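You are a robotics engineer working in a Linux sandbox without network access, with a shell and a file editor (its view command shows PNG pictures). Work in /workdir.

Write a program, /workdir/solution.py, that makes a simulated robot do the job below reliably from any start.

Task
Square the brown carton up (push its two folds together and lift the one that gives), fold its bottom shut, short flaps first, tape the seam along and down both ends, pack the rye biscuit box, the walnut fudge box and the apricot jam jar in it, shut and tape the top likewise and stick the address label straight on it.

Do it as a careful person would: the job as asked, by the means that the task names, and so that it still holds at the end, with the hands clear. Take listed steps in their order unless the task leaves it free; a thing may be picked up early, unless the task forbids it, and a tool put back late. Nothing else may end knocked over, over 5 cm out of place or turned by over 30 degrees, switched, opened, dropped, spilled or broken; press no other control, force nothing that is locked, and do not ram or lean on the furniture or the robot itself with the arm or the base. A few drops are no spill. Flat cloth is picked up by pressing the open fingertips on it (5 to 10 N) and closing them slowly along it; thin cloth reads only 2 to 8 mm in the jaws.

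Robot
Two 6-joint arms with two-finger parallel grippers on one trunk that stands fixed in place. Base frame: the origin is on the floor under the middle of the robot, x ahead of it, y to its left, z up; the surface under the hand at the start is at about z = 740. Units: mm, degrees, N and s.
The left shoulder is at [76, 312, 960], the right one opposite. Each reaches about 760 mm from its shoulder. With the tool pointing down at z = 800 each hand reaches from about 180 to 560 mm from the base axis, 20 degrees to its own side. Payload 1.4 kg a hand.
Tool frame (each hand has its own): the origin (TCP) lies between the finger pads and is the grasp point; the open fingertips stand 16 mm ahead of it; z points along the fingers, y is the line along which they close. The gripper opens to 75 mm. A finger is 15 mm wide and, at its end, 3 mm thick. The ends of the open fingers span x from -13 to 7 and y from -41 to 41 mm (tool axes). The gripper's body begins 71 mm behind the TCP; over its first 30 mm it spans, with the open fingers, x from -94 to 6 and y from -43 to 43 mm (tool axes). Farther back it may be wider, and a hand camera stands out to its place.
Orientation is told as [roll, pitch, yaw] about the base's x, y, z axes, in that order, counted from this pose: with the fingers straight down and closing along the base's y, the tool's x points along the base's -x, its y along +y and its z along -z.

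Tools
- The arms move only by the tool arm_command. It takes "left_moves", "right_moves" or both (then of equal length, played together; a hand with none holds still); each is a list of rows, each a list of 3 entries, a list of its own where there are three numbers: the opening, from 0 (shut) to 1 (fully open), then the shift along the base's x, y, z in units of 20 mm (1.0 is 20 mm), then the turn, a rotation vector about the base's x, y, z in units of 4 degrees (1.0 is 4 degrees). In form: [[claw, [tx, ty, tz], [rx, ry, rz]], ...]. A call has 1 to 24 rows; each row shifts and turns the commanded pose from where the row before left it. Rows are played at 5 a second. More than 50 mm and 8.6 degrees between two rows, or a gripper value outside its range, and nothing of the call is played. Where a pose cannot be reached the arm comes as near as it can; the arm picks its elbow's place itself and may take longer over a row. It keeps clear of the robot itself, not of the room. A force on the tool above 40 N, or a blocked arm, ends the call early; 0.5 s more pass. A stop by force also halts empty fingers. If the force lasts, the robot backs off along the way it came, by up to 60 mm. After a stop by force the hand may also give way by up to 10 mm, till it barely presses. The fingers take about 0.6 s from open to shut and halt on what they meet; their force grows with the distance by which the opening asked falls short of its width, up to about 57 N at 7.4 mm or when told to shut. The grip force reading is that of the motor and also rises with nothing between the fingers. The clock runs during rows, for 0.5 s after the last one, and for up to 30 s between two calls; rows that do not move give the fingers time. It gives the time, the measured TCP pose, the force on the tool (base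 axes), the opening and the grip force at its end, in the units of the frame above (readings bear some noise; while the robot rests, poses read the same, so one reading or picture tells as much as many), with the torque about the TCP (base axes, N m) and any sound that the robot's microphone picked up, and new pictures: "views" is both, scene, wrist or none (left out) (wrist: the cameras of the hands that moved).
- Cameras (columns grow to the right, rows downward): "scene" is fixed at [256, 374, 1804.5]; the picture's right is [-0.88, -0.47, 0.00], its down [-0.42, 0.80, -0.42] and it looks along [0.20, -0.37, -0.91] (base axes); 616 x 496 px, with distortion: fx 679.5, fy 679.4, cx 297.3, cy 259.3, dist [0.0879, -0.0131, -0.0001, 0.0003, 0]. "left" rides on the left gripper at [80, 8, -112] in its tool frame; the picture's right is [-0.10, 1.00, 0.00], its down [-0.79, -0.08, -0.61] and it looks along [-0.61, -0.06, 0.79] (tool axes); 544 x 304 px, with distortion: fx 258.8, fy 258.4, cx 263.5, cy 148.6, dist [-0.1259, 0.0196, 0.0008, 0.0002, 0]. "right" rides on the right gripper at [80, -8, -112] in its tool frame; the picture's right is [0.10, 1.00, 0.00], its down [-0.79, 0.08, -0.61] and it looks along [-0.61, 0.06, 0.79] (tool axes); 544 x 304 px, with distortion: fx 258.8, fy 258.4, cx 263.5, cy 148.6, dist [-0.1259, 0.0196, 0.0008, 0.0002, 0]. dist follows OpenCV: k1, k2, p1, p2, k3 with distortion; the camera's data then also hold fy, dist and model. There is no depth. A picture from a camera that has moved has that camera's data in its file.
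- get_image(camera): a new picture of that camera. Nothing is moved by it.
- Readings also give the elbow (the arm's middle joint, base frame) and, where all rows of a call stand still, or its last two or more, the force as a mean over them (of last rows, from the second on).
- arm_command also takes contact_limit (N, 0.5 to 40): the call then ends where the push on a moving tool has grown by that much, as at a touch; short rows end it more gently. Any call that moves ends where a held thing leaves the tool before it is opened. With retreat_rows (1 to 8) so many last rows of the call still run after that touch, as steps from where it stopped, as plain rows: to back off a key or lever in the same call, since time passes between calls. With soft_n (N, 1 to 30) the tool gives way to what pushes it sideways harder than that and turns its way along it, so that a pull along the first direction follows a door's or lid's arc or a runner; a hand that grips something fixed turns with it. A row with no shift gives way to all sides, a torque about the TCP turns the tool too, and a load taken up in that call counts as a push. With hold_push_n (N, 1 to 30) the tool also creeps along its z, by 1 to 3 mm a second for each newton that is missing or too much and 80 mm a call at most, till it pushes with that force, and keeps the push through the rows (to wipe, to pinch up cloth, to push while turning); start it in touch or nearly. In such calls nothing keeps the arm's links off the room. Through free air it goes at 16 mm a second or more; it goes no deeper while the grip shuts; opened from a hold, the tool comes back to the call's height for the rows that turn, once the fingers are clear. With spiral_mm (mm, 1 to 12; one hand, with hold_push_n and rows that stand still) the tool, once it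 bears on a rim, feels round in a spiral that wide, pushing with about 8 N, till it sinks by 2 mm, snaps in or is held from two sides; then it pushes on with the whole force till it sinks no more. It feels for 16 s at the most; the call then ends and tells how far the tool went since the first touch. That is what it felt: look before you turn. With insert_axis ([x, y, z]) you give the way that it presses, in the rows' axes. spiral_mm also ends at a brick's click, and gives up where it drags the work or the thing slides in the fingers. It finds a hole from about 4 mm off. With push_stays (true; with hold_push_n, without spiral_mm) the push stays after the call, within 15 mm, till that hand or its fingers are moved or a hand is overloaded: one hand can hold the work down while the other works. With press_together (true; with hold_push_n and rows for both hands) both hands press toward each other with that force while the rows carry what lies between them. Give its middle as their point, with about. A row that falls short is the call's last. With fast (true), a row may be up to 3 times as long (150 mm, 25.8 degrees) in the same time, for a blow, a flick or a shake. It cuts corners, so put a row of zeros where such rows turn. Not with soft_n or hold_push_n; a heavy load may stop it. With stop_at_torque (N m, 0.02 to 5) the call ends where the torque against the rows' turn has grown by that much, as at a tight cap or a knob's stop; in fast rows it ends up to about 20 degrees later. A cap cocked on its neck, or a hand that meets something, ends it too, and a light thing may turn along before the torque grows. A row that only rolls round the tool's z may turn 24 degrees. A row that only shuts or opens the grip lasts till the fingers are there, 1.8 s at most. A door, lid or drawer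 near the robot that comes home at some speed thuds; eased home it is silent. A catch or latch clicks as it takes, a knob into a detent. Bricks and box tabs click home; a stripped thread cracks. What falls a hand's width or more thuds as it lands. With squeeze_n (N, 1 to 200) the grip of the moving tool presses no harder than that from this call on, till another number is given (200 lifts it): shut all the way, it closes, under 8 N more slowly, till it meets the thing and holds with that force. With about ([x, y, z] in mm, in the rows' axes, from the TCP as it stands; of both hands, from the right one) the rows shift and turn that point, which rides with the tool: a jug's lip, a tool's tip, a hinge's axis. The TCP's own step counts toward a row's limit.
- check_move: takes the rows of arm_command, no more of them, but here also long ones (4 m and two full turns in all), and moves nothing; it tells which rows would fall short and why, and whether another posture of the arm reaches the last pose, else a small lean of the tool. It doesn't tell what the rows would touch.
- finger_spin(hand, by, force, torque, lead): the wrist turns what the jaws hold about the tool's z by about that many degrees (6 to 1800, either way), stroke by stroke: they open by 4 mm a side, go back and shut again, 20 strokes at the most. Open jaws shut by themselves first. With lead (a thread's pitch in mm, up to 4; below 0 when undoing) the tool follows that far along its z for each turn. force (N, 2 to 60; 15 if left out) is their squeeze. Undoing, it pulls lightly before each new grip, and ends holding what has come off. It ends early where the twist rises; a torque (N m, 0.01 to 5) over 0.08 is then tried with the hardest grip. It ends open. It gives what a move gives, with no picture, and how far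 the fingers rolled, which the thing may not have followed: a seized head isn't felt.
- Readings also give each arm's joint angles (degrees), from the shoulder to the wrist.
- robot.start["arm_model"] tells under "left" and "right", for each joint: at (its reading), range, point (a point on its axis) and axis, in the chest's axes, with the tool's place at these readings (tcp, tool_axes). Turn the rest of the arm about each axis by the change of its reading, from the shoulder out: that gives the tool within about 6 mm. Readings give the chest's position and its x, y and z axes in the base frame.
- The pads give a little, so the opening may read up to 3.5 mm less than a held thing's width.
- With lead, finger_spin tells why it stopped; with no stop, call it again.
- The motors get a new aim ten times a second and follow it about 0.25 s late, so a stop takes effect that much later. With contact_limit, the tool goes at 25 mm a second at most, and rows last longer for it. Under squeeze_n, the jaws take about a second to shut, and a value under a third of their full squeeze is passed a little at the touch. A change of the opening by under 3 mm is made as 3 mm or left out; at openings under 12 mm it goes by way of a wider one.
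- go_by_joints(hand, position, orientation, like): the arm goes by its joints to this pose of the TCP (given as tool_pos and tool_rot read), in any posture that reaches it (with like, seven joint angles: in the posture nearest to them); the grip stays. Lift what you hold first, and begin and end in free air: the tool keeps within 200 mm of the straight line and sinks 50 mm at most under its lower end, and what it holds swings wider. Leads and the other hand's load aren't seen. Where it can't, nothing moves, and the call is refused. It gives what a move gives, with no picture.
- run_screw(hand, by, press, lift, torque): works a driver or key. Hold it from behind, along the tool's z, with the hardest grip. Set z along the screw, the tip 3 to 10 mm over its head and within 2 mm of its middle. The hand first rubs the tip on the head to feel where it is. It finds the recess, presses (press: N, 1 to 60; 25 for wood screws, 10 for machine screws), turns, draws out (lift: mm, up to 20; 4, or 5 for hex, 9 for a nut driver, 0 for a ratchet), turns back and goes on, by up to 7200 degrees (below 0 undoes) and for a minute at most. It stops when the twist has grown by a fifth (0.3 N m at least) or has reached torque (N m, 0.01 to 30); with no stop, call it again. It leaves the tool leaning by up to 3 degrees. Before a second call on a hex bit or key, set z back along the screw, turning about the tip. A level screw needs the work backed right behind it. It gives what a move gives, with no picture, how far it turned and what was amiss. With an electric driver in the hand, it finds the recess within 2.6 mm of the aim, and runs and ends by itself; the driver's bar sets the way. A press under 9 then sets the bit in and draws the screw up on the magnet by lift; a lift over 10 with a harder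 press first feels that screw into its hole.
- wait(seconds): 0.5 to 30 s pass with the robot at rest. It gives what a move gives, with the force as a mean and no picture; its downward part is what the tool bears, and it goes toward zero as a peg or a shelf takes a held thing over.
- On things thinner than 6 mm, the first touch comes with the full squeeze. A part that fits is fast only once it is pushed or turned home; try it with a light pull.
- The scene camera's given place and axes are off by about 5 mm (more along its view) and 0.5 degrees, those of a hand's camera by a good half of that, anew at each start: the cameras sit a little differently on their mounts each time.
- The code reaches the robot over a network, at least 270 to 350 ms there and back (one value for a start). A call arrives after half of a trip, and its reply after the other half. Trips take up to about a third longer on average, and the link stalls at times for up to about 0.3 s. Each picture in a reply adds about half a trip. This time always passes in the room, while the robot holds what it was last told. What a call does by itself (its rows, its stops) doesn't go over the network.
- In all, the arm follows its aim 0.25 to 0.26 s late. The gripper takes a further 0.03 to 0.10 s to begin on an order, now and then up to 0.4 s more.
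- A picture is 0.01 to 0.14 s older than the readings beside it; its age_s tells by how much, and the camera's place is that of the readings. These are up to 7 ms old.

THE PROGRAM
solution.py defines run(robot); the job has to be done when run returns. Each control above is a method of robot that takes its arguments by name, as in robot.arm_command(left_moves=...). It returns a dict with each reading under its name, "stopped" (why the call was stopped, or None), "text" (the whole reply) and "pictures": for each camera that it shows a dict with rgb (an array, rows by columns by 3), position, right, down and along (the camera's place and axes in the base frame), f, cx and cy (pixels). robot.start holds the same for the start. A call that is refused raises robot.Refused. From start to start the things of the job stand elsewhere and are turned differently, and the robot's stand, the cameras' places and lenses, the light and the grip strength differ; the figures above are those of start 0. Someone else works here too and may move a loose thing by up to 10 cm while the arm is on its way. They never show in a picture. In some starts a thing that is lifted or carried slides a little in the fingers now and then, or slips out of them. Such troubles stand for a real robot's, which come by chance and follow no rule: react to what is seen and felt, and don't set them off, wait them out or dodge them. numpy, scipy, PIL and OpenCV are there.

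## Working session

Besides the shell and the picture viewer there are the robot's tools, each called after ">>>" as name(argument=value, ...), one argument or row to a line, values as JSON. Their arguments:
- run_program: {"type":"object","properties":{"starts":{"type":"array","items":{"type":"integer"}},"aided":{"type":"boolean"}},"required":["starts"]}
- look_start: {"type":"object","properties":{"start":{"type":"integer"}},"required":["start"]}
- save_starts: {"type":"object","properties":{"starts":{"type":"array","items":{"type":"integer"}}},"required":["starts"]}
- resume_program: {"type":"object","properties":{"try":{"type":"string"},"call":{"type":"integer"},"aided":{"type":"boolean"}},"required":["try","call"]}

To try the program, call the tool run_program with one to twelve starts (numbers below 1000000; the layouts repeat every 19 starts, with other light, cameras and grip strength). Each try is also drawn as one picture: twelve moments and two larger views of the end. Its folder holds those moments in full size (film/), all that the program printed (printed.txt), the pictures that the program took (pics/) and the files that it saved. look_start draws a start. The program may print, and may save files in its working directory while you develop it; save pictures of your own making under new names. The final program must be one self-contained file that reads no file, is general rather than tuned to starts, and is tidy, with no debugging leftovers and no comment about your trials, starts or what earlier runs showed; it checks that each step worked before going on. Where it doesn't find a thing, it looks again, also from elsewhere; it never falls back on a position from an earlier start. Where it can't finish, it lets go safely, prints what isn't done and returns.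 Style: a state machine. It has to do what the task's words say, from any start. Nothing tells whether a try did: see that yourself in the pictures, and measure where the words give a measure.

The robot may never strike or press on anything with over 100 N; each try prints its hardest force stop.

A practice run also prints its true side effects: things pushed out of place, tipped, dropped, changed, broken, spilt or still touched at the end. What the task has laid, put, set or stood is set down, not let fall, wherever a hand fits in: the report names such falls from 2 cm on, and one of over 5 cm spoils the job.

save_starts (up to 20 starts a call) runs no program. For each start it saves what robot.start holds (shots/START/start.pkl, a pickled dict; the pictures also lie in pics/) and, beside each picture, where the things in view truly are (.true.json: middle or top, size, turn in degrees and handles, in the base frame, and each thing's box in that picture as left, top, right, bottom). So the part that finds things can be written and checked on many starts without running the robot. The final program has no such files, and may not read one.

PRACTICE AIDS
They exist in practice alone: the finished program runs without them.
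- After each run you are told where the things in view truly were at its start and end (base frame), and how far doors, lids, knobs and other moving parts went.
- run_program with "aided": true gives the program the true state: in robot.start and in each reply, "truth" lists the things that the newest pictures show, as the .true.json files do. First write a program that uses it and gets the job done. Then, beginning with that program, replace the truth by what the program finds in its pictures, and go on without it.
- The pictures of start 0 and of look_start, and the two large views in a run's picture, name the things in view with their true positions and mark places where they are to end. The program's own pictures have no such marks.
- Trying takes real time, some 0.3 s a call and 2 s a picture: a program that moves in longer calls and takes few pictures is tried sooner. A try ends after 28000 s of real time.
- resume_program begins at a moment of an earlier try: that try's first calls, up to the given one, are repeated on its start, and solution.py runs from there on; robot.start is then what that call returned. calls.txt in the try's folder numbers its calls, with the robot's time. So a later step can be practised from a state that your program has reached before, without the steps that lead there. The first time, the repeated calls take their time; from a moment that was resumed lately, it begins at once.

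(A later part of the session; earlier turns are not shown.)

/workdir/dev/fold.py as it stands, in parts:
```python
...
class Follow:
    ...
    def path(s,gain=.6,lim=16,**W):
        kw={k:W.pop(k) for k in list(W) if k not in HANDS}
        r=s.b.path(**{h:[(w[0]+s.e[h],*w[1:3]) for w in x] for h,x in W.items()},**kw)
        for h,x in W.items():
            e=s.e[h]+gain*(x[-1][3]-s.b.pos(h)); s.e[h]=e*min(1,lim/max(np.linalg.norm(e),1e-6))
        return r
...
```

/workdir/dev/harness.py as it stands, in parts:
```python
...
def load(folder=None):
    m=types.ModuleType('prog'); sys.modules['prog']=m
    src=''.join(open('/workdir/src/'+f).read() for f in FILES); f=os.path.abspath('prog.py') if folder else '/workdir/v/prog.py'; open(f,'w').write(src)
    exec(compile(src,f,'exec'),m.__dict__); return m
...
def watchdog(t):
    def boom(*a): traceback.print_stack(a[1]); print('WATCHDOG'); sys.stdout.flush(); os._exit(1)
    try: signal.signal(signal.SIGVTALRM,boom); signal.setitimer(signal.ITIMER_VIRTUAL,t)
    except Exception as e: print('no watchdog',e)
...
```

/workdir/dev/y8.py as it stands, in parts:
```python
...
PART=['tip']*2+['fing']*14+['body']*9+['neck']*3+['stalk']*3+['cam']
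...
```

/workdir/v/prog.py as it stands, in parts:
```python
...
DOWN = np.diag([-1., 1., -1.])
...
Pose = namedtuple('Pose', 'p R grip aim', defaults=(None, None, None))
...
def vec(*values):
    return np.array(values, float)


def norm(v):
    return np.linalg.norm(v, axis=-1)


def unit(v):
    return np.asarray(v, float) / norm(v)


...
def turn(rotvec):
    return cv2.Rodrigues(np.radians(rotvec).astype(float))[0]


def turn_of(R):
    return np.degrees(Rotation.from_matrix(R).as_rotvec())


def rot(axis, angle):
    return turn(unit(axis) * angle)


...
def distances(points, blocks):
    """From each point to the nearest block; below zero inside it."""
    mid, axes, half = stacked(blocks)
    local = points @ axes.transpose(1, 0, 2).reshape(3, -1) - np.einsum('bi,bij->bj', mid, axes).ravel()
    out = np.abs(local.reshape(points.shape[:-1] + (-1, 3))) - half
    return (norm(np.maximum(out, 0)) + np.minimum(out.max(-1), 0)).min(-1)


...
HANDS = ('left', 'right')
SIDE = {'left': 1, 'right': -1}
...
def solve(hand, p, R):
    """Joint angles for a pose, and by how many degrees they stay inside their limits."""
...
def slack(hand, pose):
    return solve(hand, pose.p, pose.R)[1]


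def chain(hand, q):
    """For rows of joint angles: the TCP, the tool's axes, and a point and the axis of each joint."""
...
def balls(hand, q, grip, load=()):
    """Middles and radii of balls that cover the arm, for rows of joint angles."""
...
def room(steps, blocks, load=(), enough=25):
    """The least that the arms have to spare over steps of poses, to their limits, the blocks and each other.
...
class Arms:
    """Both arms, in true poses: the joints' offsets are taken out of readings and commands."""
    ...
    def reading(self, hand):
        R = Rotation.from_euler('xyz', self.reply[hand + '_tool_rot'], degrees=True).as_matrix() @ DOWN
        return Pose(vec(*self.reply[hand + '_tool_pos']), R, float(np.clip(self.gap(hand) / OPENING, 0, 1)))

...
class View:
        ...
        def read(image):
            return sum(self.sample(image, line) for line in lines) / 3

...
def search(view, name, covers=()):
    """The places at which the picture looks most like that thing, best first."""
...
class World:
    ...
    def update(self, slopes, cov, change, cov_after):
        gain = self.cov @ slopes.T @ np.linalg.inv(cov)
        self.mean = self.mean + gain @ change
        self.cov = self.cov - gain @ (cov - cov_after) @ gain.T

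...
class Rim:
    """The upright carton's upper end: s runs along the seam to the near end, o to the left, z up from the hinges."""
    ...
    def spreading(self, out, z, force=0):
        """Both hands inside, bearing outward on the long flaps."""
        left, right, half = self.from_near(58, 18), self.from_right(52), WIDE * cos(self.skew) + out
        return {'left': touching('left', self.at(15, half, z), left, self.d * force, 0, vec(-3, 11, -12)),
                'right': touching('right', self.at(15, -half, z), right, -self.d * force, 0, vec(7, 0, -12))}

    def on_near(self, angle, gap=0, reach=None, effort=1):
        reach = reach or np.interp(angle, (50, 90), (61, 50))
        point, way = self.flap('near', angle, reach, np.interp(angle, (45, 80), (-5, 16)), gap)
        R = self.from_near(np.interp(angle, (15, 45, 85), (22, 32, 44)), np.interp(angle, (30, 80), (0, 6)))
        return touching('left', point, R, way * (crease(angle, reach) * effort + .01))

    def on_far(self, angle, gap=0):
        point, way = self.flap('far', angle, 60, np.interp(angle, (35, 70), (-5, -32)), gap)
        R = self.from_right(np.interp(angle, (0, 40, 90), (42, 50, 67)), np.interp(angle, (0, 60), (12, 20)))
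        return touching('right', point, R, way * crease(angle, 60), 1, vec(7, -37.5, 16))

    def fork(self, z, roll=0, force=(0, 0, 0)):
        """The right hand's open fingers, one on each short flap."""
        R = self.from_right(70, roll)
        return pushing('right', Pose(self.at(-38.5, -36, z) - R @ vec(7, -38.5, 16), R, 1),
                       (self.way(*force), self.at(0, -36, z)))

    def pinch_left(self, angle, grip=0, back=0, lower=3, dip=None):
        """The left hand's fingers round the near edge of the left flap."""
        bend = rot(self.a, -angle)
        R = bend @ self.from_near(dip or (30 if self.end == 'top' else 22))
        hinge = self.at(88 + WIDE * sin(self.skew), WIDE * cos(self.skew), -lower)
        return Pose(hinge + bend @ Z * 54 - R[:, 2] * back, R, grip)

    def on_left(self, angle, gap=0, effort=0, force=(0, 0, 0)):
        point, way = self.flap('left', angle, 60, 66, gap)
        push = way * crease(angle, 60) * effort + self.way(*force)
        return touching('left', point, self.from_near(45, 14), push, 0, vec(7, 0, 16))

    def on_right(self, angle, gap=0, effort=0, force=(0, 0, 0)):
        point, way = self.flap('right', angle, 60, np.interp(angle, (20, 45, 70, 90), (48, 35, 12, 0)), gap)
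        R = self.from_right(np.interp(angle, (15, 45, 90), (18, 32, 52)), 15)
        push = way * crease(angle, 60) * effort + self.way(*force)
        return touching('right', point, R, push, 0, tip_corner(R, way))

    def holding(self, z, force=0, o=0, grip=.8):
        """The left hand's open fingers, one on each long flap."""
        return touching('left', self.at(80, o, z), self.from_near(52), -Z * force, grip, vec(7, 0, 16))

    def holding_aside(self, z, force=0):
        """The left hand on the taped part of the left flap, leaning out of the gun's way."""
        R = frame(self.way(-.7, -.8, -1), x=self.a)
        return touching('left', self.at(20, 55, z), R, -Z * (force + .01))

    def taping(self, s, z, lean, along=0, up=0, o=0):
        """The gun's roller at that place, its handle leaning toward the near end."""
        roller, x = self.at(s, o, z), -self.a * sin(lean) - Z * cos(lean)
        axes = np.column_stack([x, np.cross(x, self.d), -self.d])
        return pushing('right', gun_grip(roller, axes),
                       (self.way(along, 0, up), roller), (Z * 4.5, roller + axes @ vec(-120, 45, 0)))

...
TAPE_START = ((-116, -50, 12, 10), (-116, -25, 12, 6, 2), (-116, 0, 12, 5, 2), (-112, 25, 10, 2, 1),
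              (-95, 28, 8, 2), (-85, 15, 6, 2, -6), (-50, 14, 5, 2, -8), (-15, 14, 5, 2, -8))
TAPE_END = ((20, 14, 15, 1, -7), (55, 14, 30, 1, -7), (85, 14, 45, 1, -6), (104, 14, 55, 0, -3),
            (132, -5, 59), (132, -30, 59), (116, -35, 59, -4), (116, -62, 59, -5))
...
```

```bash
cd /workdir; head -8 runs/102_start17/printed.txt | cut -c1-250; head -20 runs/102_start17/log.txt; grep -h "would meet" -r runs/*/printed.txt | cut -c1-200 | sed 's/\[[0-9]*\]//; s/row [0-9]*//g' | sort | uniq -c | sort -rn | head
```

```text
(5, (0, -10))
   [46] ["right hand out of reach, approached as far as the arm can: row 2 (row 2: the arm would meet the robot's body; "]
30,0.5 30,5: z-0.6,9.9 |w2.0 F-1,-0 d-45 z12.7,33.5 c2.0
   [54] ["right hand out of reach, approached as far as the arm can: row 5 (row 5: the arm would meet the robot's body; "]
30,-1 30,5: z-1.1,8.1 |w2.0 F2,1 d-74 z12.0,23.7 c2.0
   [57] ["right hand out of reach, approached as far as the arm can: row 5 (row 5: the arm would meet the robot's body; "]
   [59] ["right hand out of reach, approached as far as the arm can: row 1 (row 1: the arm would meet the robot's body; "]
   [60] ["right hand out of reach, approached as far as the arm can: row 1 (row 1: the arm would meet the robot's body; "]
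38 square t110 |l (456,222,803) e(-1,1,2) F(-6,0,0) g0 
39 square t115 |r (255,-111,804) e(0,-1,1) F(1,0,0) g0 
40 square t116 |l (458,221,769) e(0,0,2) F(1,0,0) g0 |r (254,-111,770) e(-1,-2,1) F(0,1,1) g0 
41 square t120 |l (458,221,755) e(0,0,0) F(1,1,2) g0 
42 square t124 |r (253,-111,758) e(0,0,0) F(0,-1,1) g0 
45 square t126 |l (456,224,764) e(-2,1,0) F(-6,0,1) g0 |r (253,-113,770) e(0,-1,-1) F(2,1,-2) g0 
46 square t127 |l (456,223,756) e(0,0,0) F(0,0,0) g0 |r (253,-112,766) e(0,0,0) F(0,0,1) g0 
47 square t130 |l (450,210,755) e(-1,1,-2) F(0,0,0) g0 |r (257,-109,767) e(-6,-10,5) F(0,0,1) g0 
48 square t132 |l (434,188,768) e(1,1,-2) F(-3,0,0) g0 |r (280,-91,789) e(-7,-11,5) F(1,0,-1) g0 
50 square t135 |l (460,222,764) e(-1,-2,-3) F(5,0,-2) g0 |r (246,-123,777) e(-7,-9,6) F(0,0,-3) g0 
52 square t137 |l (446,208,760) e(-2,1,-3) F(5,1,-2) g0 |r (242,-140,775) e(-6,-10,6) F(0,1,2) g0 
53 square t138 |l (447,207,754) e(0,1,0) F(-2,2,3) g0 |r (241,-139,766) e(-7,-10,6) F(-1,0,1) g0 
54 square t140 |l (446,206,754) e(0,0,0) F(6,5,5) g0 |r (243,-135,765) e(0,0,0) F(-1,-2,1) g0 
55 square t143 |l (418,167,767) e(-3,-6,-2) F(4,0,-2) g0 |r (286,-92,780) e(0,0,-1) F(0,-1,1) g0 
57 square t145 |l (439,194,758) e(0,0,0) F(-6,0,2) g0 |r (265,-109,765) e(0,0,0) F(0,1,-1) g0 
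59 square t147 |l (435,193,759) e(0,0,0) F(4,0,-1) g0 |r (265,-109,765) e(0,0,0) F(0,1,0) g0 
60 square t148 |l (434,191,759) e(0,0,0) F(5,-1,-2) g0 |r (264,-109,765) e(0,0,0) F(0,1,0) g0 
61 square t150 |l (430,189,758) e(0,0,0) F(3,0,-2) g0 |r (264,-109,765) e(0,0,0) F(0,1,-1) g0 
62 square t151 |l (426,185,758) e(0,0,0) F(2,0,-1) g0 |r (264,-109,765) e(0,0,0) F(-1,0,0) g0 
64 square t152 |l (423,182,759) e(0,0,0) F(4,0,-3) g0 |r (264,-109,765) e(0,0,0) F(-1,1,0) g0 
     24     ["right hand out of reach, approached as far as the arm can:  (: the arm would meet the robot's body; "]
      1 60 100 right hand would fall short: , 2, 3, 4, 5, 6, 7, 8, 9, 10, 11, 12, 13, 14, 15, 16, 17, 18, 19, 20, 21, 22, 23, 24 (: the arm would meet the robot's body; short by 67.0 mm and 0.0 degr
      1 140 180 right hand would fall short: , 2, 3, 4, 5, 6, 7, 8, 9, 10, 11, 12, 13, 14, 15, 16, 17, 18, 19, 20, 21, 22, 23, 24 (: the arm would meet the robot's body; short by 8.0 mm and 0.0 degr
      1 100 180 right hand would fall short: , 2, 3, 4, 5, 6, 7, 8, 9, 10, 11, 12, 13, 14, 15, 16, 17, 18, 19, 20, 21, 22, 23, 24 (: the arm would meet the robot's body; short by 49.0 mm and 0.0 deg
      1 100 100 right hand would fall short: , 2, 3, 4, 5, 6, 7, 8, 9, 10, 11, 12, 13, 14, 15, 16, 17, 18, 19, 20, 21, 22, 23, 24 (: the arm would meet the robot's body; short by 30.0 mm and 0.0 deg
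      1    note ['right hand out of reach, approached as far as the arm can:  (: the arm would meet the other arm; short by 9.0 mm and 2.0 degrees)']
      1    note ['right hand out of reach, approached as far as the arm can:  (: the arm would meet the other arm; short by 5.0 mm and 2.0 degrees)']
      1    note ['right hand out of reach, approached as far as the arm can:  (: the arm would meet the other arm; short by 25.0 mm and 2.0 degrees)', 'the left upper arm leant on something, up 
      1    note ['right hand out of reach, approached as far as the arm can:  (: the arm would meet the other arm; short by 22.0 mm and 4.0 degrees)']
      1    note ['left hand out of reach, approached as far as the arm can:  (: the arm would meet']
```

View /workdir/runs/102_start17/film.png

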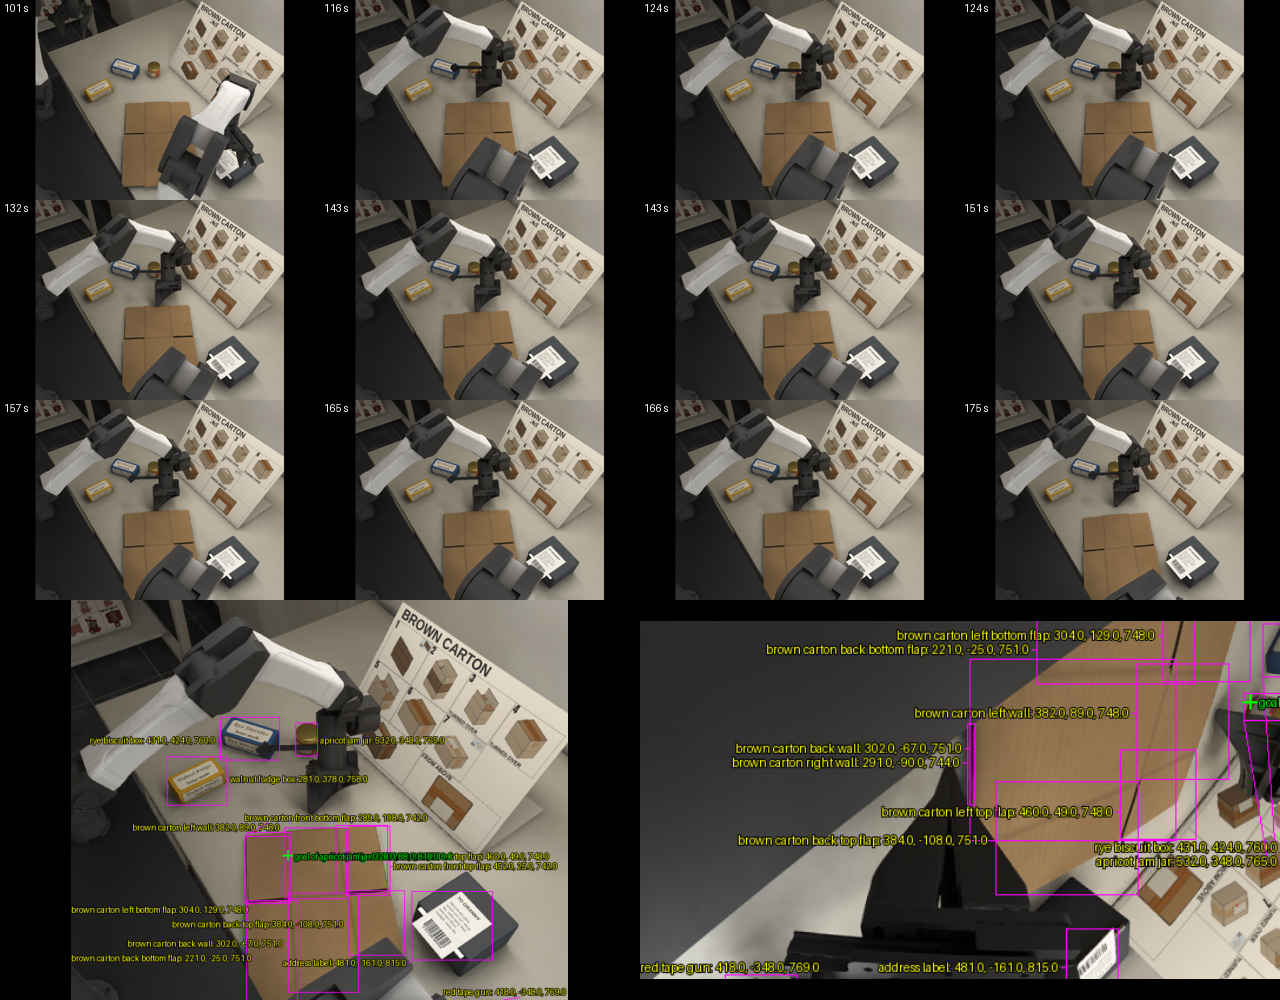

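```bash
cd /workdir; cat > dev/probe.py <<'EOF'
from harness import *
import re
def go(robot):
    watchdog(200); P=load('.'); globals().update({k:v for k,v in P.__dict__.items() if not k.startswith('__')})
    A=Arms(robot); rnd=np.random.default_rng(1); out=[]
    def row(a,b): return [b.grip,((b.p-a.p)/20).tolist(),(turn_of(b.R@a.R.T)/4).tolist()]
    def probe(ways):
        mv={h+'_moves':[row(a,b) for a,b in zip([A.reading(h)]+w,w)] for h,w in ways.items()}
        try: t=robot.check_move(**mv)['text']
        except robot.Refused as e: t='REFUSED '+str(e)
        out.append(({h:[tuple(p) for p in w] for h,w in ways.items()},t)); return t
    n=0
    for _ in range(3000):
        h=HANDS[n%2]; R=rot(Z,rnd.uniform(-100,100))@turn([*rnd.uniform(-35,35,2),0])@DOWN; y=SIDE[h]*rnd.uniform(0,480); z=rnd.uniform(755,900); g=rnd.choice([0,1.])
        w=[Pose(vec(x,y,z),R,g) for x in range(370,135,-10)]
        k=[room([{h:p}],[],enough=99) for p in w]
        if min(slack(h,p) for p in w[:20])<3 or k[0]<6 or min(k)>-5: continue
        t=probe({h:w}); n+=1
        if n<3: print(t[:600])
        if n>=70: break
    n=0
    for _ in range(3000):
        rim=Rim(rnd.choice(['bottom','top']),rnd.uniform(400,450),rnd.uniform(-10,60),rnd.uniform(146,154))
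        st=[rim.spreading(0,70),{'left':rim.on_near(rnd.uniform(0,97)),'right':rim.on_far(rnd.uniform(0,90))},{'left':rim.pinch_left(rnd.uniform(0,70)),'right':rim.fork(10)},
            {'left':rim.on_left(90),'right':rim.on_right(rnd.uniform(0,90))},{'left':rim.holding_aside(3),'right':rim.taping(*TAPE_END[rnd.integers(8)])},{'left':rim.holding(2),'right':rim.taping(*TAPE_START[-1])}][n%6]
        if min(slack(h,p) for h,p in st.items())<3: continue
        d=unit(st['left'].p-80*st['left'].R[:,2]-st['right'].p+80*st['right'].R[:,2]); d=unit(d+rnd.normal(size=3)*.3)
        ways={h:[p._replace(p=p.p+SIDE[h]*d*(30-4*i),aim=None,grip=float(p.grip or 0)) for i in range(24)] for h,p in st.items()}
        if min(slack(h,p) for h,w in ways.items() for p in w[:16])<1: continue
        t=probe(ways); n+=1
        if n<3: print(t[:600])
        if n>=72: break
    pickle.dump(out,open('probe.pkl','wb'))
EOF
cat > solution.py <<'EOF'
import sys; sys.path.insert(0,'/workdir/dev')
from probe import *
def run(robot): go(robot)
EOF
```

```text
(no output)
```

>>> run_program(
  starts=[17],
  aided=true,
)

```text
start 17: the program ran to its end; ended at 53 s after 142 calls; force stops 0; side effects: none; picture: runs/103_start17/film.png
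truly, at the start (base frame, mm): rye biscuit box middle [431.0, 424.0, 760.0], turned -55.0 degrees; brown carton inside top [365.0, 142.0, 818.0], turned -121.0 degrees; walnut fudge box middle [281.0, 378.0, 758.0], turned 2.0 degrees; apricot jam jar middle [532.0, 348.0, 765.0], turned -98.0 degrees; address label middle [481.0, -161.0, 815.0], turned -89.0 degrees; red tape gun middle [418.0, -348.0, 769.0], turned -13.0 degrees; brown carton left bottom flap middle [343.0, 184.0, 748.0], turned to 0.0 degrees (shut 90.0, open 0.0); brown carton front bottom flap middle [327.0, 165.0, 742.0], turned to 0.0 degrees (shut 90.0, open 0.0); brown carton left wall middle [418.0, 139.0, 748.0], turned to 2.0 degrees (shut 90.0, open 0.0); label feeder middle [512.0, -160.0, 777.0], turned -89.0 degrees; brown carton back bottom flap middle [250.0, 36.0, 751.0], turned to 0.0 degrees (shut 90.0, open 0.0); brown carton right top flap middle [390.0, -77.0, 744.0], turned to -0.0 degrees (shut 90.0, open 0.0); brown carton right bottom flap middle [240.0, 12.0, 744.0], turned to -0.0 degrees (shut 90.0, open 0.0); brown carton left top flap middle [493.0, 95.0, 748.0], turned to 0.0 degrees (shut 90.0, open 0.0); brown carton back wall middle [328.0, -11.0, 751.0], turned to 178.0 degrees (shut 90.0, open 0.0); brown carton back top flap middle [407.0, -58.0, 751.0], turned to 0.0 degrees (shut 90.0, open 0.0)
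truly, at the end (base frame, mm): rye biscuit box middle [431.0, 424.0, 760.0], turned -55.0 degrees; brown carton inside top [365.0, 142.0, 818.0], turned -121.0 degrees; walnut fudge box middle [281.0, 378.0, 758.0], turned 2.0 degrees; apricot jam jar middle [532.0, 348.0, 765.0], turned -98.0 degrees; address label middle [481.0, -161.0, 815.0], turned -89.0 degrees; red tape gun middle [418.0, -348.0, 769.0], turned -13.0 degrees; brown carton left bottom flap middle [343.0, 184.0, 748.0], turned to 0.0 degrees (shut 90.0, open 0.0); brown carton front bottom flap middle [327.0, 165.0, 742.0], turned to 0.0 degrees (shut 90.0, open 0.0); brown carton left wall middle [418.0, 139.0, 748.0], turned to 2.0 degrees (shut 90.0, open 0.0); label feeder middle [512.0, -160.0, 777.0], turned -89.0 degrees; brown carton back bottom flap middle [250.0, 36.0, 751.0], turned to 0.0 degrees (shut 90.0, open 0.0); brown carton right top flap middle [390.0, -77.0, 744.0], turned to -0.0 degrees (shut 90.0, open 0.0); brown carton right bottom flap middle [240.0, 12.0, 744.0], turned to -0.0 degrees (shut 90.0, open 0.0); brown carton left top flap middle [493.0, 95.0, 748.0], turned to 0.0 degrees (shut 90.0, open 0.0); brown carton back top flap middle [407.0, -58.0, 751.0], turned to 0.0 degrees (shut 90.0, open 0.0); brown carton back wall middle [328.0, -11.0, 751.0], turned to 178.0 degrees (shut 90.0, open 0.0)
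truly, parts that move: brown carton left bottom flap turns from 90 (shut) to 0 (open) degrees: 0 at the start, 0 to 0 on the way, 0 at the end; brown carton front bottom flap turns from 90 (shut) to 0 (open) degrees: 0 at the start, 0 to 0 on the way, 0 at the end; brown carton left wall turns from 90 (shut) to 0 (open) degrees: 2 at the start, 2 to 2 on the way, 2 at the end; brown carton back bottom flap turns from 90 (shut) to 0 (open) degrees: 0 at the start, 0 to 0 on the way, 0 at the end; brown carton right top flap turns from 90 (shut) to 0 (open) degrees: -0 at the start, -0 to -0 on the way, -0 at the end; brown carton right bottom flap turns from 90 (shut) to 0 (open) degrees: -0 at the start, -0 to -0 on the way, -0 at the end; brown carton left top flap turns from 90 (shut) to 0 (open) degrees: 0 at the start, 0 to 0 on the way, 0 at the end; brown carton back wall turns from 90 (shut) to 0 (open) degrees: 178 at the start, 178 to 178 on the way, 178 at the end
left hand would fall short: row 21, 22, 23, 24 (row 21: the arm would meet the robot's body; short by 12.0 mm and 0.0 degrees; no clear posture reaches the last pose from here)
right hand would fall short: row 17, 18, 19, 20, 21, 22, 23, 24 (row 17: the arm would meet the robot's body; short by 11.0 mm and 0.0 degrees; no clear posture reaches the last pose from here)
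every row is in reach
every row is in reach
```

```bash
cd /workdir/dev; cat > y13.py <<'EOF'
from y8 import *
import re
O=pickle.load(open('/workdir/runs/103_start17/probe.pkl','rb'))
names=PART+['wrist']*3+['fore']*7+['upper']*7
B=[];C=[]
for ways,t in O:
    ways={h:[Pose(*p) for p in w] for h,w in ways.items()}
    m=re.search(r'\(row (\d+): ([^;)]*)',t); k=int(m.group(1))-1 if m else None; why=m.group(2) if m else t[:30]
    if len(ways)==1:
        (h,w),=ways.items()
        if k is None: k=24
        elif 'body' not in why: continue
        if k==0: continue
        p=w[k-1]; mm,r=balls(h,solve(h,p.p,p.R)[0],p.grip); d=distances(mm[0],BODY)-r; i=d.argmin()
        B.append((round(d.min()),k==24,names[i],i,I(mm[0][i]),int(p.grip),I(p.p)))
    else:
        if k is None: k=24
        elif 'other arm' not in why: C.append((999,why)); continue
        st={h:w[max(k-1,0)] for h,w in ways.items()}; (a,ra),(b,rb)=[balls(h,solve(h,p.p,p.R)[0],p.grip) for h,p in st.items()]
        d=norm(a[0][:,None]-b[0])-ra[:,None]-rb; i,jj=np.unravel_index(d.argmin(),d.shape); C.append((round(d.min()),k,names[i],names[jj]))
for b in sorted(B)[::2]: print(*b)
print(sorted(C))
EOF
timeout 100 python y13.py
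```

```text
-20 False cam 31 (126,250,876) 0 (200,281,764)
-19 False cam 31 (111,58,877) 1 (180,108,769)
-15 False cam 31 (86,-8,881) 1 (190,50,812)
-11 False tip 1 (143,-394,869) 1 (170,-366,856)
-7 False cam 31 (159,405,871) 0 (230,304,810)
-7 False fing 7 (152,118,878) 1 (200,142,878)
-4 False cam 31 (124,334,892) 1 (250,324,838)
-1 False cam 31 (150,-148,894) 0 (170,-152,758)
3 False cam 31 (130,412,899) 1 (200,399,781)
10 False fing 2 (168,-343,878) 0 (170,-351,875)
13 False fing 7 (170,421,888) 1 (170,464,855)
15 False tip 0 (169,-309,790) 1 (200,-333,779)
16 False tip 0 (170,132,878) 0 (170,133,887)
17 False tip 0 (171,385,864) 1 (210,380,853)
18 False tip 1 (172,424,816) 1 (170,464,821)
20 False tip 0 (174,161,847) 1 (200,130,846)
21 False fing 2 (179,-49,835) 1 (210,-57,807)
21 False tip 1 (175,-123,812) 1 (190,-86,812)
23 False body 24 (179,-243,899) 0 (240,-269,845)
24 False fing 11 (186,133,874) 1 (210,183,828)
25 False fing 11 (187,124,845) 1 (240,127,797)
27 False fing 11 (189,-402,848) 1 (200,-333,831)
28 False cam 31 (194,99,853) 0 (290,127,758)
29 False fing 10 (191,389,831) 1 (230,361,776)
33 False fing 10 (195,-373,849) 1 (220,-385,783)
34 False cam 31 (137,-262,930) 1 (260,-270,868)
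36 False body 18 (196,-263,895) 0 (210,-364,842)
36 False body 22 (200,-328,855) 0 (240,-285,793)
37 False cam 31 (145,313,933) 0 (230,287,827)
40 False tip 0 (194,-432,762) 0 (200,-434,769)
42 False body 22 (206,409,842) 0 (220,463,777)
42 False fing 2 (199,185,886) 0 (200,177,881)
43 False fing 6 (203,1,879) 0 (210,-12,853)
44 False cam 31 (187,256,924) 0 (210,150,839)
47 False upper 48 (78,-290,960) 1 (240,-209,881)
[(-35, 24, 'body', 'body'), (-33, 24, 'neck', 'fing'), (-32, 24, 'fing', 'body'), (-31, 24, 'body', 'body'), (-31, 24, 'fing', 'fing'), (-31, 24, 'neck', 'body'), (-31, 24, 'neck', 'body'), (-30, 24, 'body', 'body'), (-30, 24, 'body', 'fing'), (-29, 24, 'body', 'fing'), (-29, 24, 'fing', 'body'), (-27, 24, 'body', 'body'), (-27, 24, 'body', 'fing'), (-27, 24, 'body', 'fing'), (-27, 24, 'body', 'fing'), (-26, 20, 'fing', 'fing'), (-26, 21, 'fing', 'body'), (-26, 24, 'body', 'fing'), (-26, 24, 'body', 'fing'), (-26, 24, 'body', 'fing'), (-26, 24, 'fing', 'fing'), (-26, 24, 'neck', 'fing'), (-25, 24, 'body', 'fing'), (-25, 24, 'body', 'fing'), (-24, 19, 'fing', 'body'), (-24, 24, 'fing', 'body'), (-24, 24, 'fing', 'body'), (-24, 24, 'fing', 'fing'), (-23, 24, 'body', 'fing'), (-23, 24, 'fing', 'neck'), (-22, 24, 'fing', 'body'), (-22, 24, 'fing', 'body'), (-21, 24, 'body', 'body'), (-21, 24, 'body', 'fing'), (-21, 24, 'body', 'fing'), (-21, 24, 'fing', 'fing'), (-20, 24, 'body', 'fing'), (-20, 24, 'body', 'fing'), (-20, 24, 'fing', 'body'), (-19, 21, 'body', 'fing'), (-19, 24, 'body', 'fing'), (-19, 24, 'fing', 'fing'), (-18, 18, 'body', 'fing'), (-18, 19, 'fing', 'fing'), (-18, 24, 'fing', 'body'), (-18, 24, 'tip', 'body'), (-17, 24, 'body', 'body'), (-10, 24, 'body', 'fing'), (-6, 24, 'body', 'fing'), (-5, 24, 'fing', 'fing'), (-5, 24, 'tip', 'body'), (-3,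 24, 'fing', 'cam'), (-1, 24, 'fing', 'fing'), (0, 24, 'cam', 'tip'), (5, 24, 'neck', 'tip'), (6, 24, 'body', 'fing'), (7, 24, 'body', 'fing'), (9, 24, 'cam', 'tip'), (10, 24, 'cam', 'tip'), (10, 24, 'fing', 'tip'), (17, 24, 'body', 'fing'), (21, 24, 'neck', 'tip'), (23, 24, 'fing', 'fing'), (28, 24, 'cam', 'fing'), (29, 24, 'cam', 'tip'), (37, 24, 'fing', 'tip'), (44, 12, 'body', 'body'), (45, 12, 'body', 'body'), (45, 12, 'body', 'body'), (52, 24, 'cam', 'fing'), (62, 24, 'fore', 'tip'), (999, "the arm would meet the robot's body")]
```

```bash
cd /workdir/dev; cat > y13.py <<'EOF'
from y8 import *
import re
from scipy.optimize import differential_evolution as de
O=pickle.load(open('/workdir/runs/103_start17/probe.pkl','rb'))
ok=[];bad=[]
for ways,t in O:
    ways={h:[Pose(*p) for p in w] for h,w in ways.items()}
    m=re.search(r'\(row (\d+): ([^;)]*)',t); k=int(m.group(1))-1 if m else None; why=m.group(2) if m else t[:30]
    if len(ways)==1 and k and 'body' in why:
        (h,w),=ways.items(); ok.append((h,w[k-1])); bad.append((h,w[k]))
    elif len(ways)==2 and k==12: print(t[:300],[I(w[k].p) for w in ways.values()])
def arr(L): return np.array([p.p for h,p in L]),np.array([p.R for h,p in L])
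(p0,R0),(p1,R1)=arr(ok),arr(bad)
def dist(p,R,v):
    x0,z0=v[:2]; o=[]
    for x,z,r in v[2:].reshape(-1,3):
        c=p+R@vec(x,0,z); a,b=c[:,0]-x0,c[:,2]-z0; o.append(np.hypot(np.maximum(a,0),np.maximum(b,0))+np.minimum(np.maximum(a,b),0)-r)
    return np.array(o)
def cost(v): return np.minimum(np.maximum(-dist(p0,R0,v).min(0),0)+np.maximum(dist(p1,R1,v).min(0),0),15).sum()
for n in (2,3):
    r=de(cost,[(145,145.1),(850,890)]+[(-60,10),(-200,10),(10,100)]*n,seed=0,maxiter=400,tol=1e-4); print(r.x,r.fun,np.bincount(dist(p1,R1,r.x).argmin(0)),np.sort(dist(p1,R1,r.x).min(0))[-6:],np.sort(dist(p0,R0,r.x).min(0))[:6])
EOF
timeout 280 python y13.py
```

```text
left hand would fall short: row 13 (row 13: the arm would meet the other arm; short by 3.0 mm and 0.0 degrees; another posture of the arm reaches the last pose) ['(352,71,949)', '(424,42,1088)']
left hand would fall short: row 13 (row 13: the arm would meet the other arm; short by 5.0 mm and 0.0 degrees; another posture of the arm reaches the last pose) ['(381,43,874)', '(459,18,1015)']
left hand would fall short: row 13 (row 13: the arm would meet the other arm; short by 4.0 mm and 0.0 degrees; another posture of the arm reaches the last pose) ['(382,27,875)', '(452,-5,1015)']
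[145.1 862.8 -28.1 -14.4  65.9 -31.9 -69.4  83.8] 355.5757593016493 [27 41] [46.  47.  52.1 56.1 61.3 71. ] [-35.  -35.  -31.5 -23.7 -19.2 -17.2]
[ 145.1  862.9  -27.6  -14.1   65.5  -32.   -71.    84.5   10.  -184.2  100. ] 332.52691132268995 [26 35  7] [ 8.8 10.6 21.9 36.1 47.  51.9] [-35.1 -34.7 -32.4 -28.3 -24.3 -19.5]
```

```bash
cd /workdir/dev; cat >> y13.py <<'EOF'
v=vec(145.1,862.8,-28.1,-14.4,65.9,-31.9,-69.4,83.8); d=dist(p0,R0,v)
for i in np.argsort(np.abs(p0[:,1]))[::2]: print(I(p0[i]),'z',I(R0[i][:,2]*100),'x',I(R0[i][:,0]*100),int(ok[i][1].grip),I(d[:,i]))
EOF
sed -i 's/^for n in (2,3):/for n in ():/' y13.py; timeout 280 python y13.py | tail -n +4; python - <<'EOF'
import pickle
O=pickle.load(open('/workdir/runs/103_start17/probe.pkl','rb'))
print([t[22:150] for w,t in O[:70:9]])
EOF
```

```text
(300,10,767) z (35,-24,-90) x (-77,-62,-14) 0 (106,71)
(200,-16,817) z (-22,3,-97) x (-65,-75,13) 0 (11,9)
(280,-34,766) z (17,-47,-86) x (-84,39,-38) 1 (90,66)
(190,50,812) z (25,49,-83) x (-93,-12,-35) 1 (2,-24)
(210,-57,807) z (-26,66,-70) x (-44,-73,-52) 1 (15,14)
(190,-98,806) z (-13,-22,-97) x (-88,-42,21) 0 (6,-2)
(180,-106,779) z (-26,56,-78) x (-90,14,40) 1 (-2,-2)
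(170,-120,770) z (-15,-13,-98) x (-99,9,14) 0 (-11,-17)
(290,127,758) z (16,44,-88) x (-98,17,-9) 0 (104,81)
(200,130,846) z (-44,-4,-90) x (-66,-66,36) 1 (14,28)
(210,-142,866) z (-9,33,-94) x (-27,90,34) 1 (8,15)
(180,146,821) z (-31,-25,-92) x (-94,-9,34) 1 (0,3)
(170,-152,758) z (-45,9,-89) x (-85,27,45) 0 (-11,-1)
(210,183,828) z (21,8,-97) x (-87,48,-14) 1 (20,3)
(190,195,798) z (-43,-38,-82) x (-75,-35,56) 0 (6,15)
(250,-211,815) z (44,-35,-83) x (-33,-92,21) 1 (42,1)
(190,219,840) z (-22,0,-98) x (-89,42,20) 0 (7,13)
(150,-227,871) z (-22,-19,-96) x (-38,92,-10) 0 (-35,0)
(290,234,786) z (39,30,-87) x (-69,-53,-49) 1 (93,56)
(200,249,774) z (-49,35,-80) x (4,92,38) 1 (-5,4)
(240,-269,845) z (53,-7,-85) x (-35,-93,-13) 0 (31,-1)
(200,281,764) z (2,54,-84) x (-94,29,17) 0 (15,0)
(230,287,827) z (9,2,-100) x (-96,26,-8) 0 (45,32)
(230,304,810) z (24,-40,-88) x (-62,64,-46) 0 (33,7)
(250,324,838) z (53,-35,-77) x (-82,-45,-35) 1 (54,19)
(200,-333,831) z (7,56,-83) x (-93,33,14) 1 (14,-1)
(220,-360,796) z (15,-42,-89) x (-92,27,-28) 0 (33,10)
(210,-364,842) z (-30,-37,-88) x (13,-93,34) 0 (0,3)
(210,380,853) z (-40,44,-80) x (-16,-89,-42) 1 (10,30)
(220,-387,846) z (22,37,-90) x (-69,71,12) 0 (25,8)
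(200,-416,847) z (-7,19,-98) x (-71,-70,-8) 0 (10,15)
(200,-434,769) z (-61,-18,-77) x (-33,-82,46) 0 (7,24)
(170,464,855) z (45,-2,-89) x (-88,-15,-44) 1 (-19,-12)
(180,468,780) z (20,-9,-98) x (-97,-15,-18) 1 (-7,-32)
["hort: row 21, 22, 23, 24 (row 21: the arm would meet the robot's body; short by 12.0 mm and 0.0 degrees; no clear posture reache", "short: row 20, 21, 22, 23, 24 (row 20: the arm would meet the robot's body; short by 11.0 mm and 0.0 degrees; no clear posture r", "hort: row 10, 11, 12, 13, 14, 15, 16, 17, 18, 19, 20, 21, 22, 23, 24 (row 10: the arm would meet the robot's body; short by 13.0", "short: row 18, 19, 20, 21, 22, 23, 24 (row 18: the arm would meet the robot's body; short by 7.0 mm and 0.0 degrees; no clear po", "hort: row 19, 20, 21, 22, 23, 24 (row 19: the arm would meet the robot's body; short by 6.0 mm and 0.0 degrees; no clear posture", "short: row 22, 23, 24 (row 22: the arm would meet the robot's body; short by 12.0 mm and 0.0 degrees; no clear posture reaches t", "hort: row 19, 20, 21, 22, 23, 24 (row 19: the arm would meet the robot's body; short by 11.0 mm and 0.0 degrees; no clear postur", "short: row 13, 14, 15, 16, 17, 18, 19, 20, 21, 22, 23, 24 (row 13: the arm would meet the robot's body; short by 8.0 mm and 0.0 "]
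```

```bash
cd /workdir/dev; cat >> y13.py <<'EOF'
print('FIT')
for seed in (0,1):
    r=de(cost,[(110,170),(780,890),(-50,0),(-30,10),(10,80),(-60,0),(-130,-40),(30,100),(60,90),(-125,-100),(20,80)],seed=seed,maxiter=500,tol=1e-4); print(r.x,r.fun,np.bincount(dist(p1,R1,r.x).argmin(0)),np.sort(dist(p1,R1,r.x).min(0))[-6:],np.sort(dist(p0,R0,r.x).min(0))[:6])
EOF
timeout 280 python y13.py | sed -n '/FIT/,$p'
```

```text
FIT
[ 165.   863.5  -28.6  -14.1   46.5  -34.5  -67.5   66.8   79.7 -125.    20. ] 310.0392408879592 [27 36  5] [ 8.3 11.2 22.2 39.8 49.3 53.8] [-34.2 -31.5 -23.1 -22.7 -20.7 -17.7]
[ 161.5  863.8  -28.7  -14.7   50.   -36.6  -69.2   70.3   84.1 -125.    20. ] 310.6808723958617 [28 32  8] [ 9.6 12.3 24.3 40.7 49.1 55.4] [-34.5 -29.8 -25.8 -22.5 -21.3 -17.7]
```

```bash
cd /workdir/dev; cat > y14.py <<'EOF'
exec(open('y13.py').read().split('def dist')[0].replace("elif len(ways)==2 and k==12: print(t[:300],[I(w[k].p) for w in ways.values()])",""))
v=vec(161.5,863.8,-28.7,-14.7,50.,-36.6,-69.2,70.3)
def dist(p,R,v):
    x0,z0=v[:2]; o=[]
    for x,z,r in v[2:].reshape(-1,3):
        c=p+R@vec(x,0,z); a,b=c[:,0]-x0,c[:,2]-z0; o.append(np.hypot(np.maximum(a,0),np.maximum(b,0))+np.minimum(np.maximum(a,b),0)-r)
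    return np.array(o)
d0,d1=dist(p0,R0,v).min(0),dist(p1,R1,v).min(0)
for i in np.argsort(d1):
    if d1[i]>2 or d0[i]<-2:
        h,p=ok[i]; q,s=solve(h,p.p,p.R); pts=chain(h,q)[2][0]; print(round(d0[i]),round(d1[i]),h[0],I(p0[i]),int(p.grip),'cam',I(p.p+p.R@vec(80,0,-112)),'back',I(p.p+p.R@vec(-90,0,-80)),'wr',I(pts[4]),'q',I(q))
EOF
timeout 100 python y14.py
```

```text
-35 -42 r (170,-351,875) 0 cam (190,-359,1011) back (193,-234,891) wr (209,-227,987) q (26,-1,148,61,112,-51)
-30 -40 l (180,468,780) 1 cam (80,466,875) back (252,489,874) wr (190,490,950) q (-56,11,144,23,78,-47)
-21 -30 l (190,50,812) 1 cam (88,-15,878) back (254,22,910) wr (190,-26,966) q (68,35,103,66,114,86)
-26 -26 r (150,-227,871) 0 cam (144,-132,971) back (201,-295,956) wr (202,-236,1035) q (24,-16,145,67,95,93)
-18 -26 l (170,464,855) 1 cam (49,453,920) back (213,479,967) wr (134,473,1023) q (-67,-15,147,38,65,-56)
-17 -26 r (170,-366,856) 1 cam (136,-253,926) back (247,-384,947) wr (231,-307,1006) q (-2,-9,147,53,123,50)
-15 -25 r (170,-120,770) 0 cam (108,-99,890) back (271,-118,836) wr (238,-103,927) q (48,24,133,34,89,52)
-14 -24 l (200,399,781) 1 cam (136,408,902) back (253,501,816) wr (214,519,903) q (-55,33,128,44,67,-11)
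-14 -23 l (170,464,821) 1 cam (101,475,940) back (267,471,892) wr (229,479,982) q (-47,10,135,43,90,-47)
-11 -21 r (170,-152,758) 0 cam (152,-141,894) back (282,-184,789) wr (281,-179,886) q (29,33,134,34,73,42)
-10 -20 l (180,108,769) 1 cam (113,50,874) back (274,105,844) wr (238,64,925) q (53,31,122,46,97,69)
-6 -16 l (220,478,790) 1 cam (119,534,865) back (264,445,897) wr (199,481,961) q (-52,7,145,23,69,-83)
-5 -15 l (200,249,774) 1 cam (258,283,893) back (236,138,803) wr (280,150,890) q (34,38,125,53,91,-52)
-2 -10 l (170,133,887) 0 cam (125,170,1012) back (277,171,929) wr (257,200,1020) q (27,-2,137,50,62,34)
13 3 l (230,361,776) 1 cam (202,288,889) back (265,446,855) wr (249,404,942) q (-29,10,147,23,90,39)
13 3 r (210,-57,807) 1 cam (204,-189,844) back (270,-44,911) wr (273,-135,947) q (38,16,139,9,47,-25)
14 4 l (200,130,846) 1 cam (197,82,975) back (295,193,885) wr (303,167,979) q (29,20,123,59,75,68)
15 5 l (210,150,839) 0 cam (180,252,926) back (266,102,934) wr (251,168,1005) q (35,0,139,35,71,-24)
16 6 r (210,-128,796) 0 cam (178,-112,929) back (285,-213,837) wr (271,-211,934) q (23,15,144,24,68,68)
16 7 r (200,-226,881) 0 cam (135,-277,991) back (254,-156,963) wr (214,-184,1047) q (37,-14,140,52,96,-10)
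17 8 r (240,-233,810) 0 cam (122,-217,879) back (291,-207,916) wr (215,-194,975) q (35,-7,154,19,113,29)
18 10 r (240,-237,831) 0 cam (126,-252,906) back (281,-180,929) wr (206,-185,991) q (38,-11,153,24,114,10)
21 12 l (250,324,838) 1 cam (125,327,896) back (282,393,931) wr (199,402,982) q (-36,-13,157,20,53,-9)
34 24 l (230,287,827) 0 cam (143,306,933) back (310,262,914) wr (258,272,996) q (8,-6,147,34,92,-7)
48 41 r (260,-270,868) 1 cam (140,-256,934) back (291,-334,965) wr (211,-331,1021) q (-12,-30,158,24,71,21)
56 46 l (290,234,786) 1 cam (192,158,844) back (321,258,900) wr (255,207,952) q (25,5,151,10,116,60)
58 49 r (240,-209,881) 1 cam (127,-225,958) back (296,-200,988) wr (223,-210,1052) q (29,-21,145,38,97,19)
64 55 r (260,-291,861) 0 cam (156,-283,951) back (322,-332,955) wr (257,-331,1028) q (-9,-14,145,35,79,10)
67 57 r (280,-34,766) 1 cam (193,50,832) back (342,-31,869) wr (289,28,926) q (55,48,90,61,114,88)
72 62 l (300,10,767) 0 cam (199,-13,857) back (341,85,851) wr (275,77,923) q (46,26,133,-4,95,82)
83 73 l (290,127,758) 0 cam (193,92,849) back (365,76,837) wr (306,46,909) q (46,41,108,44,115,40)
```

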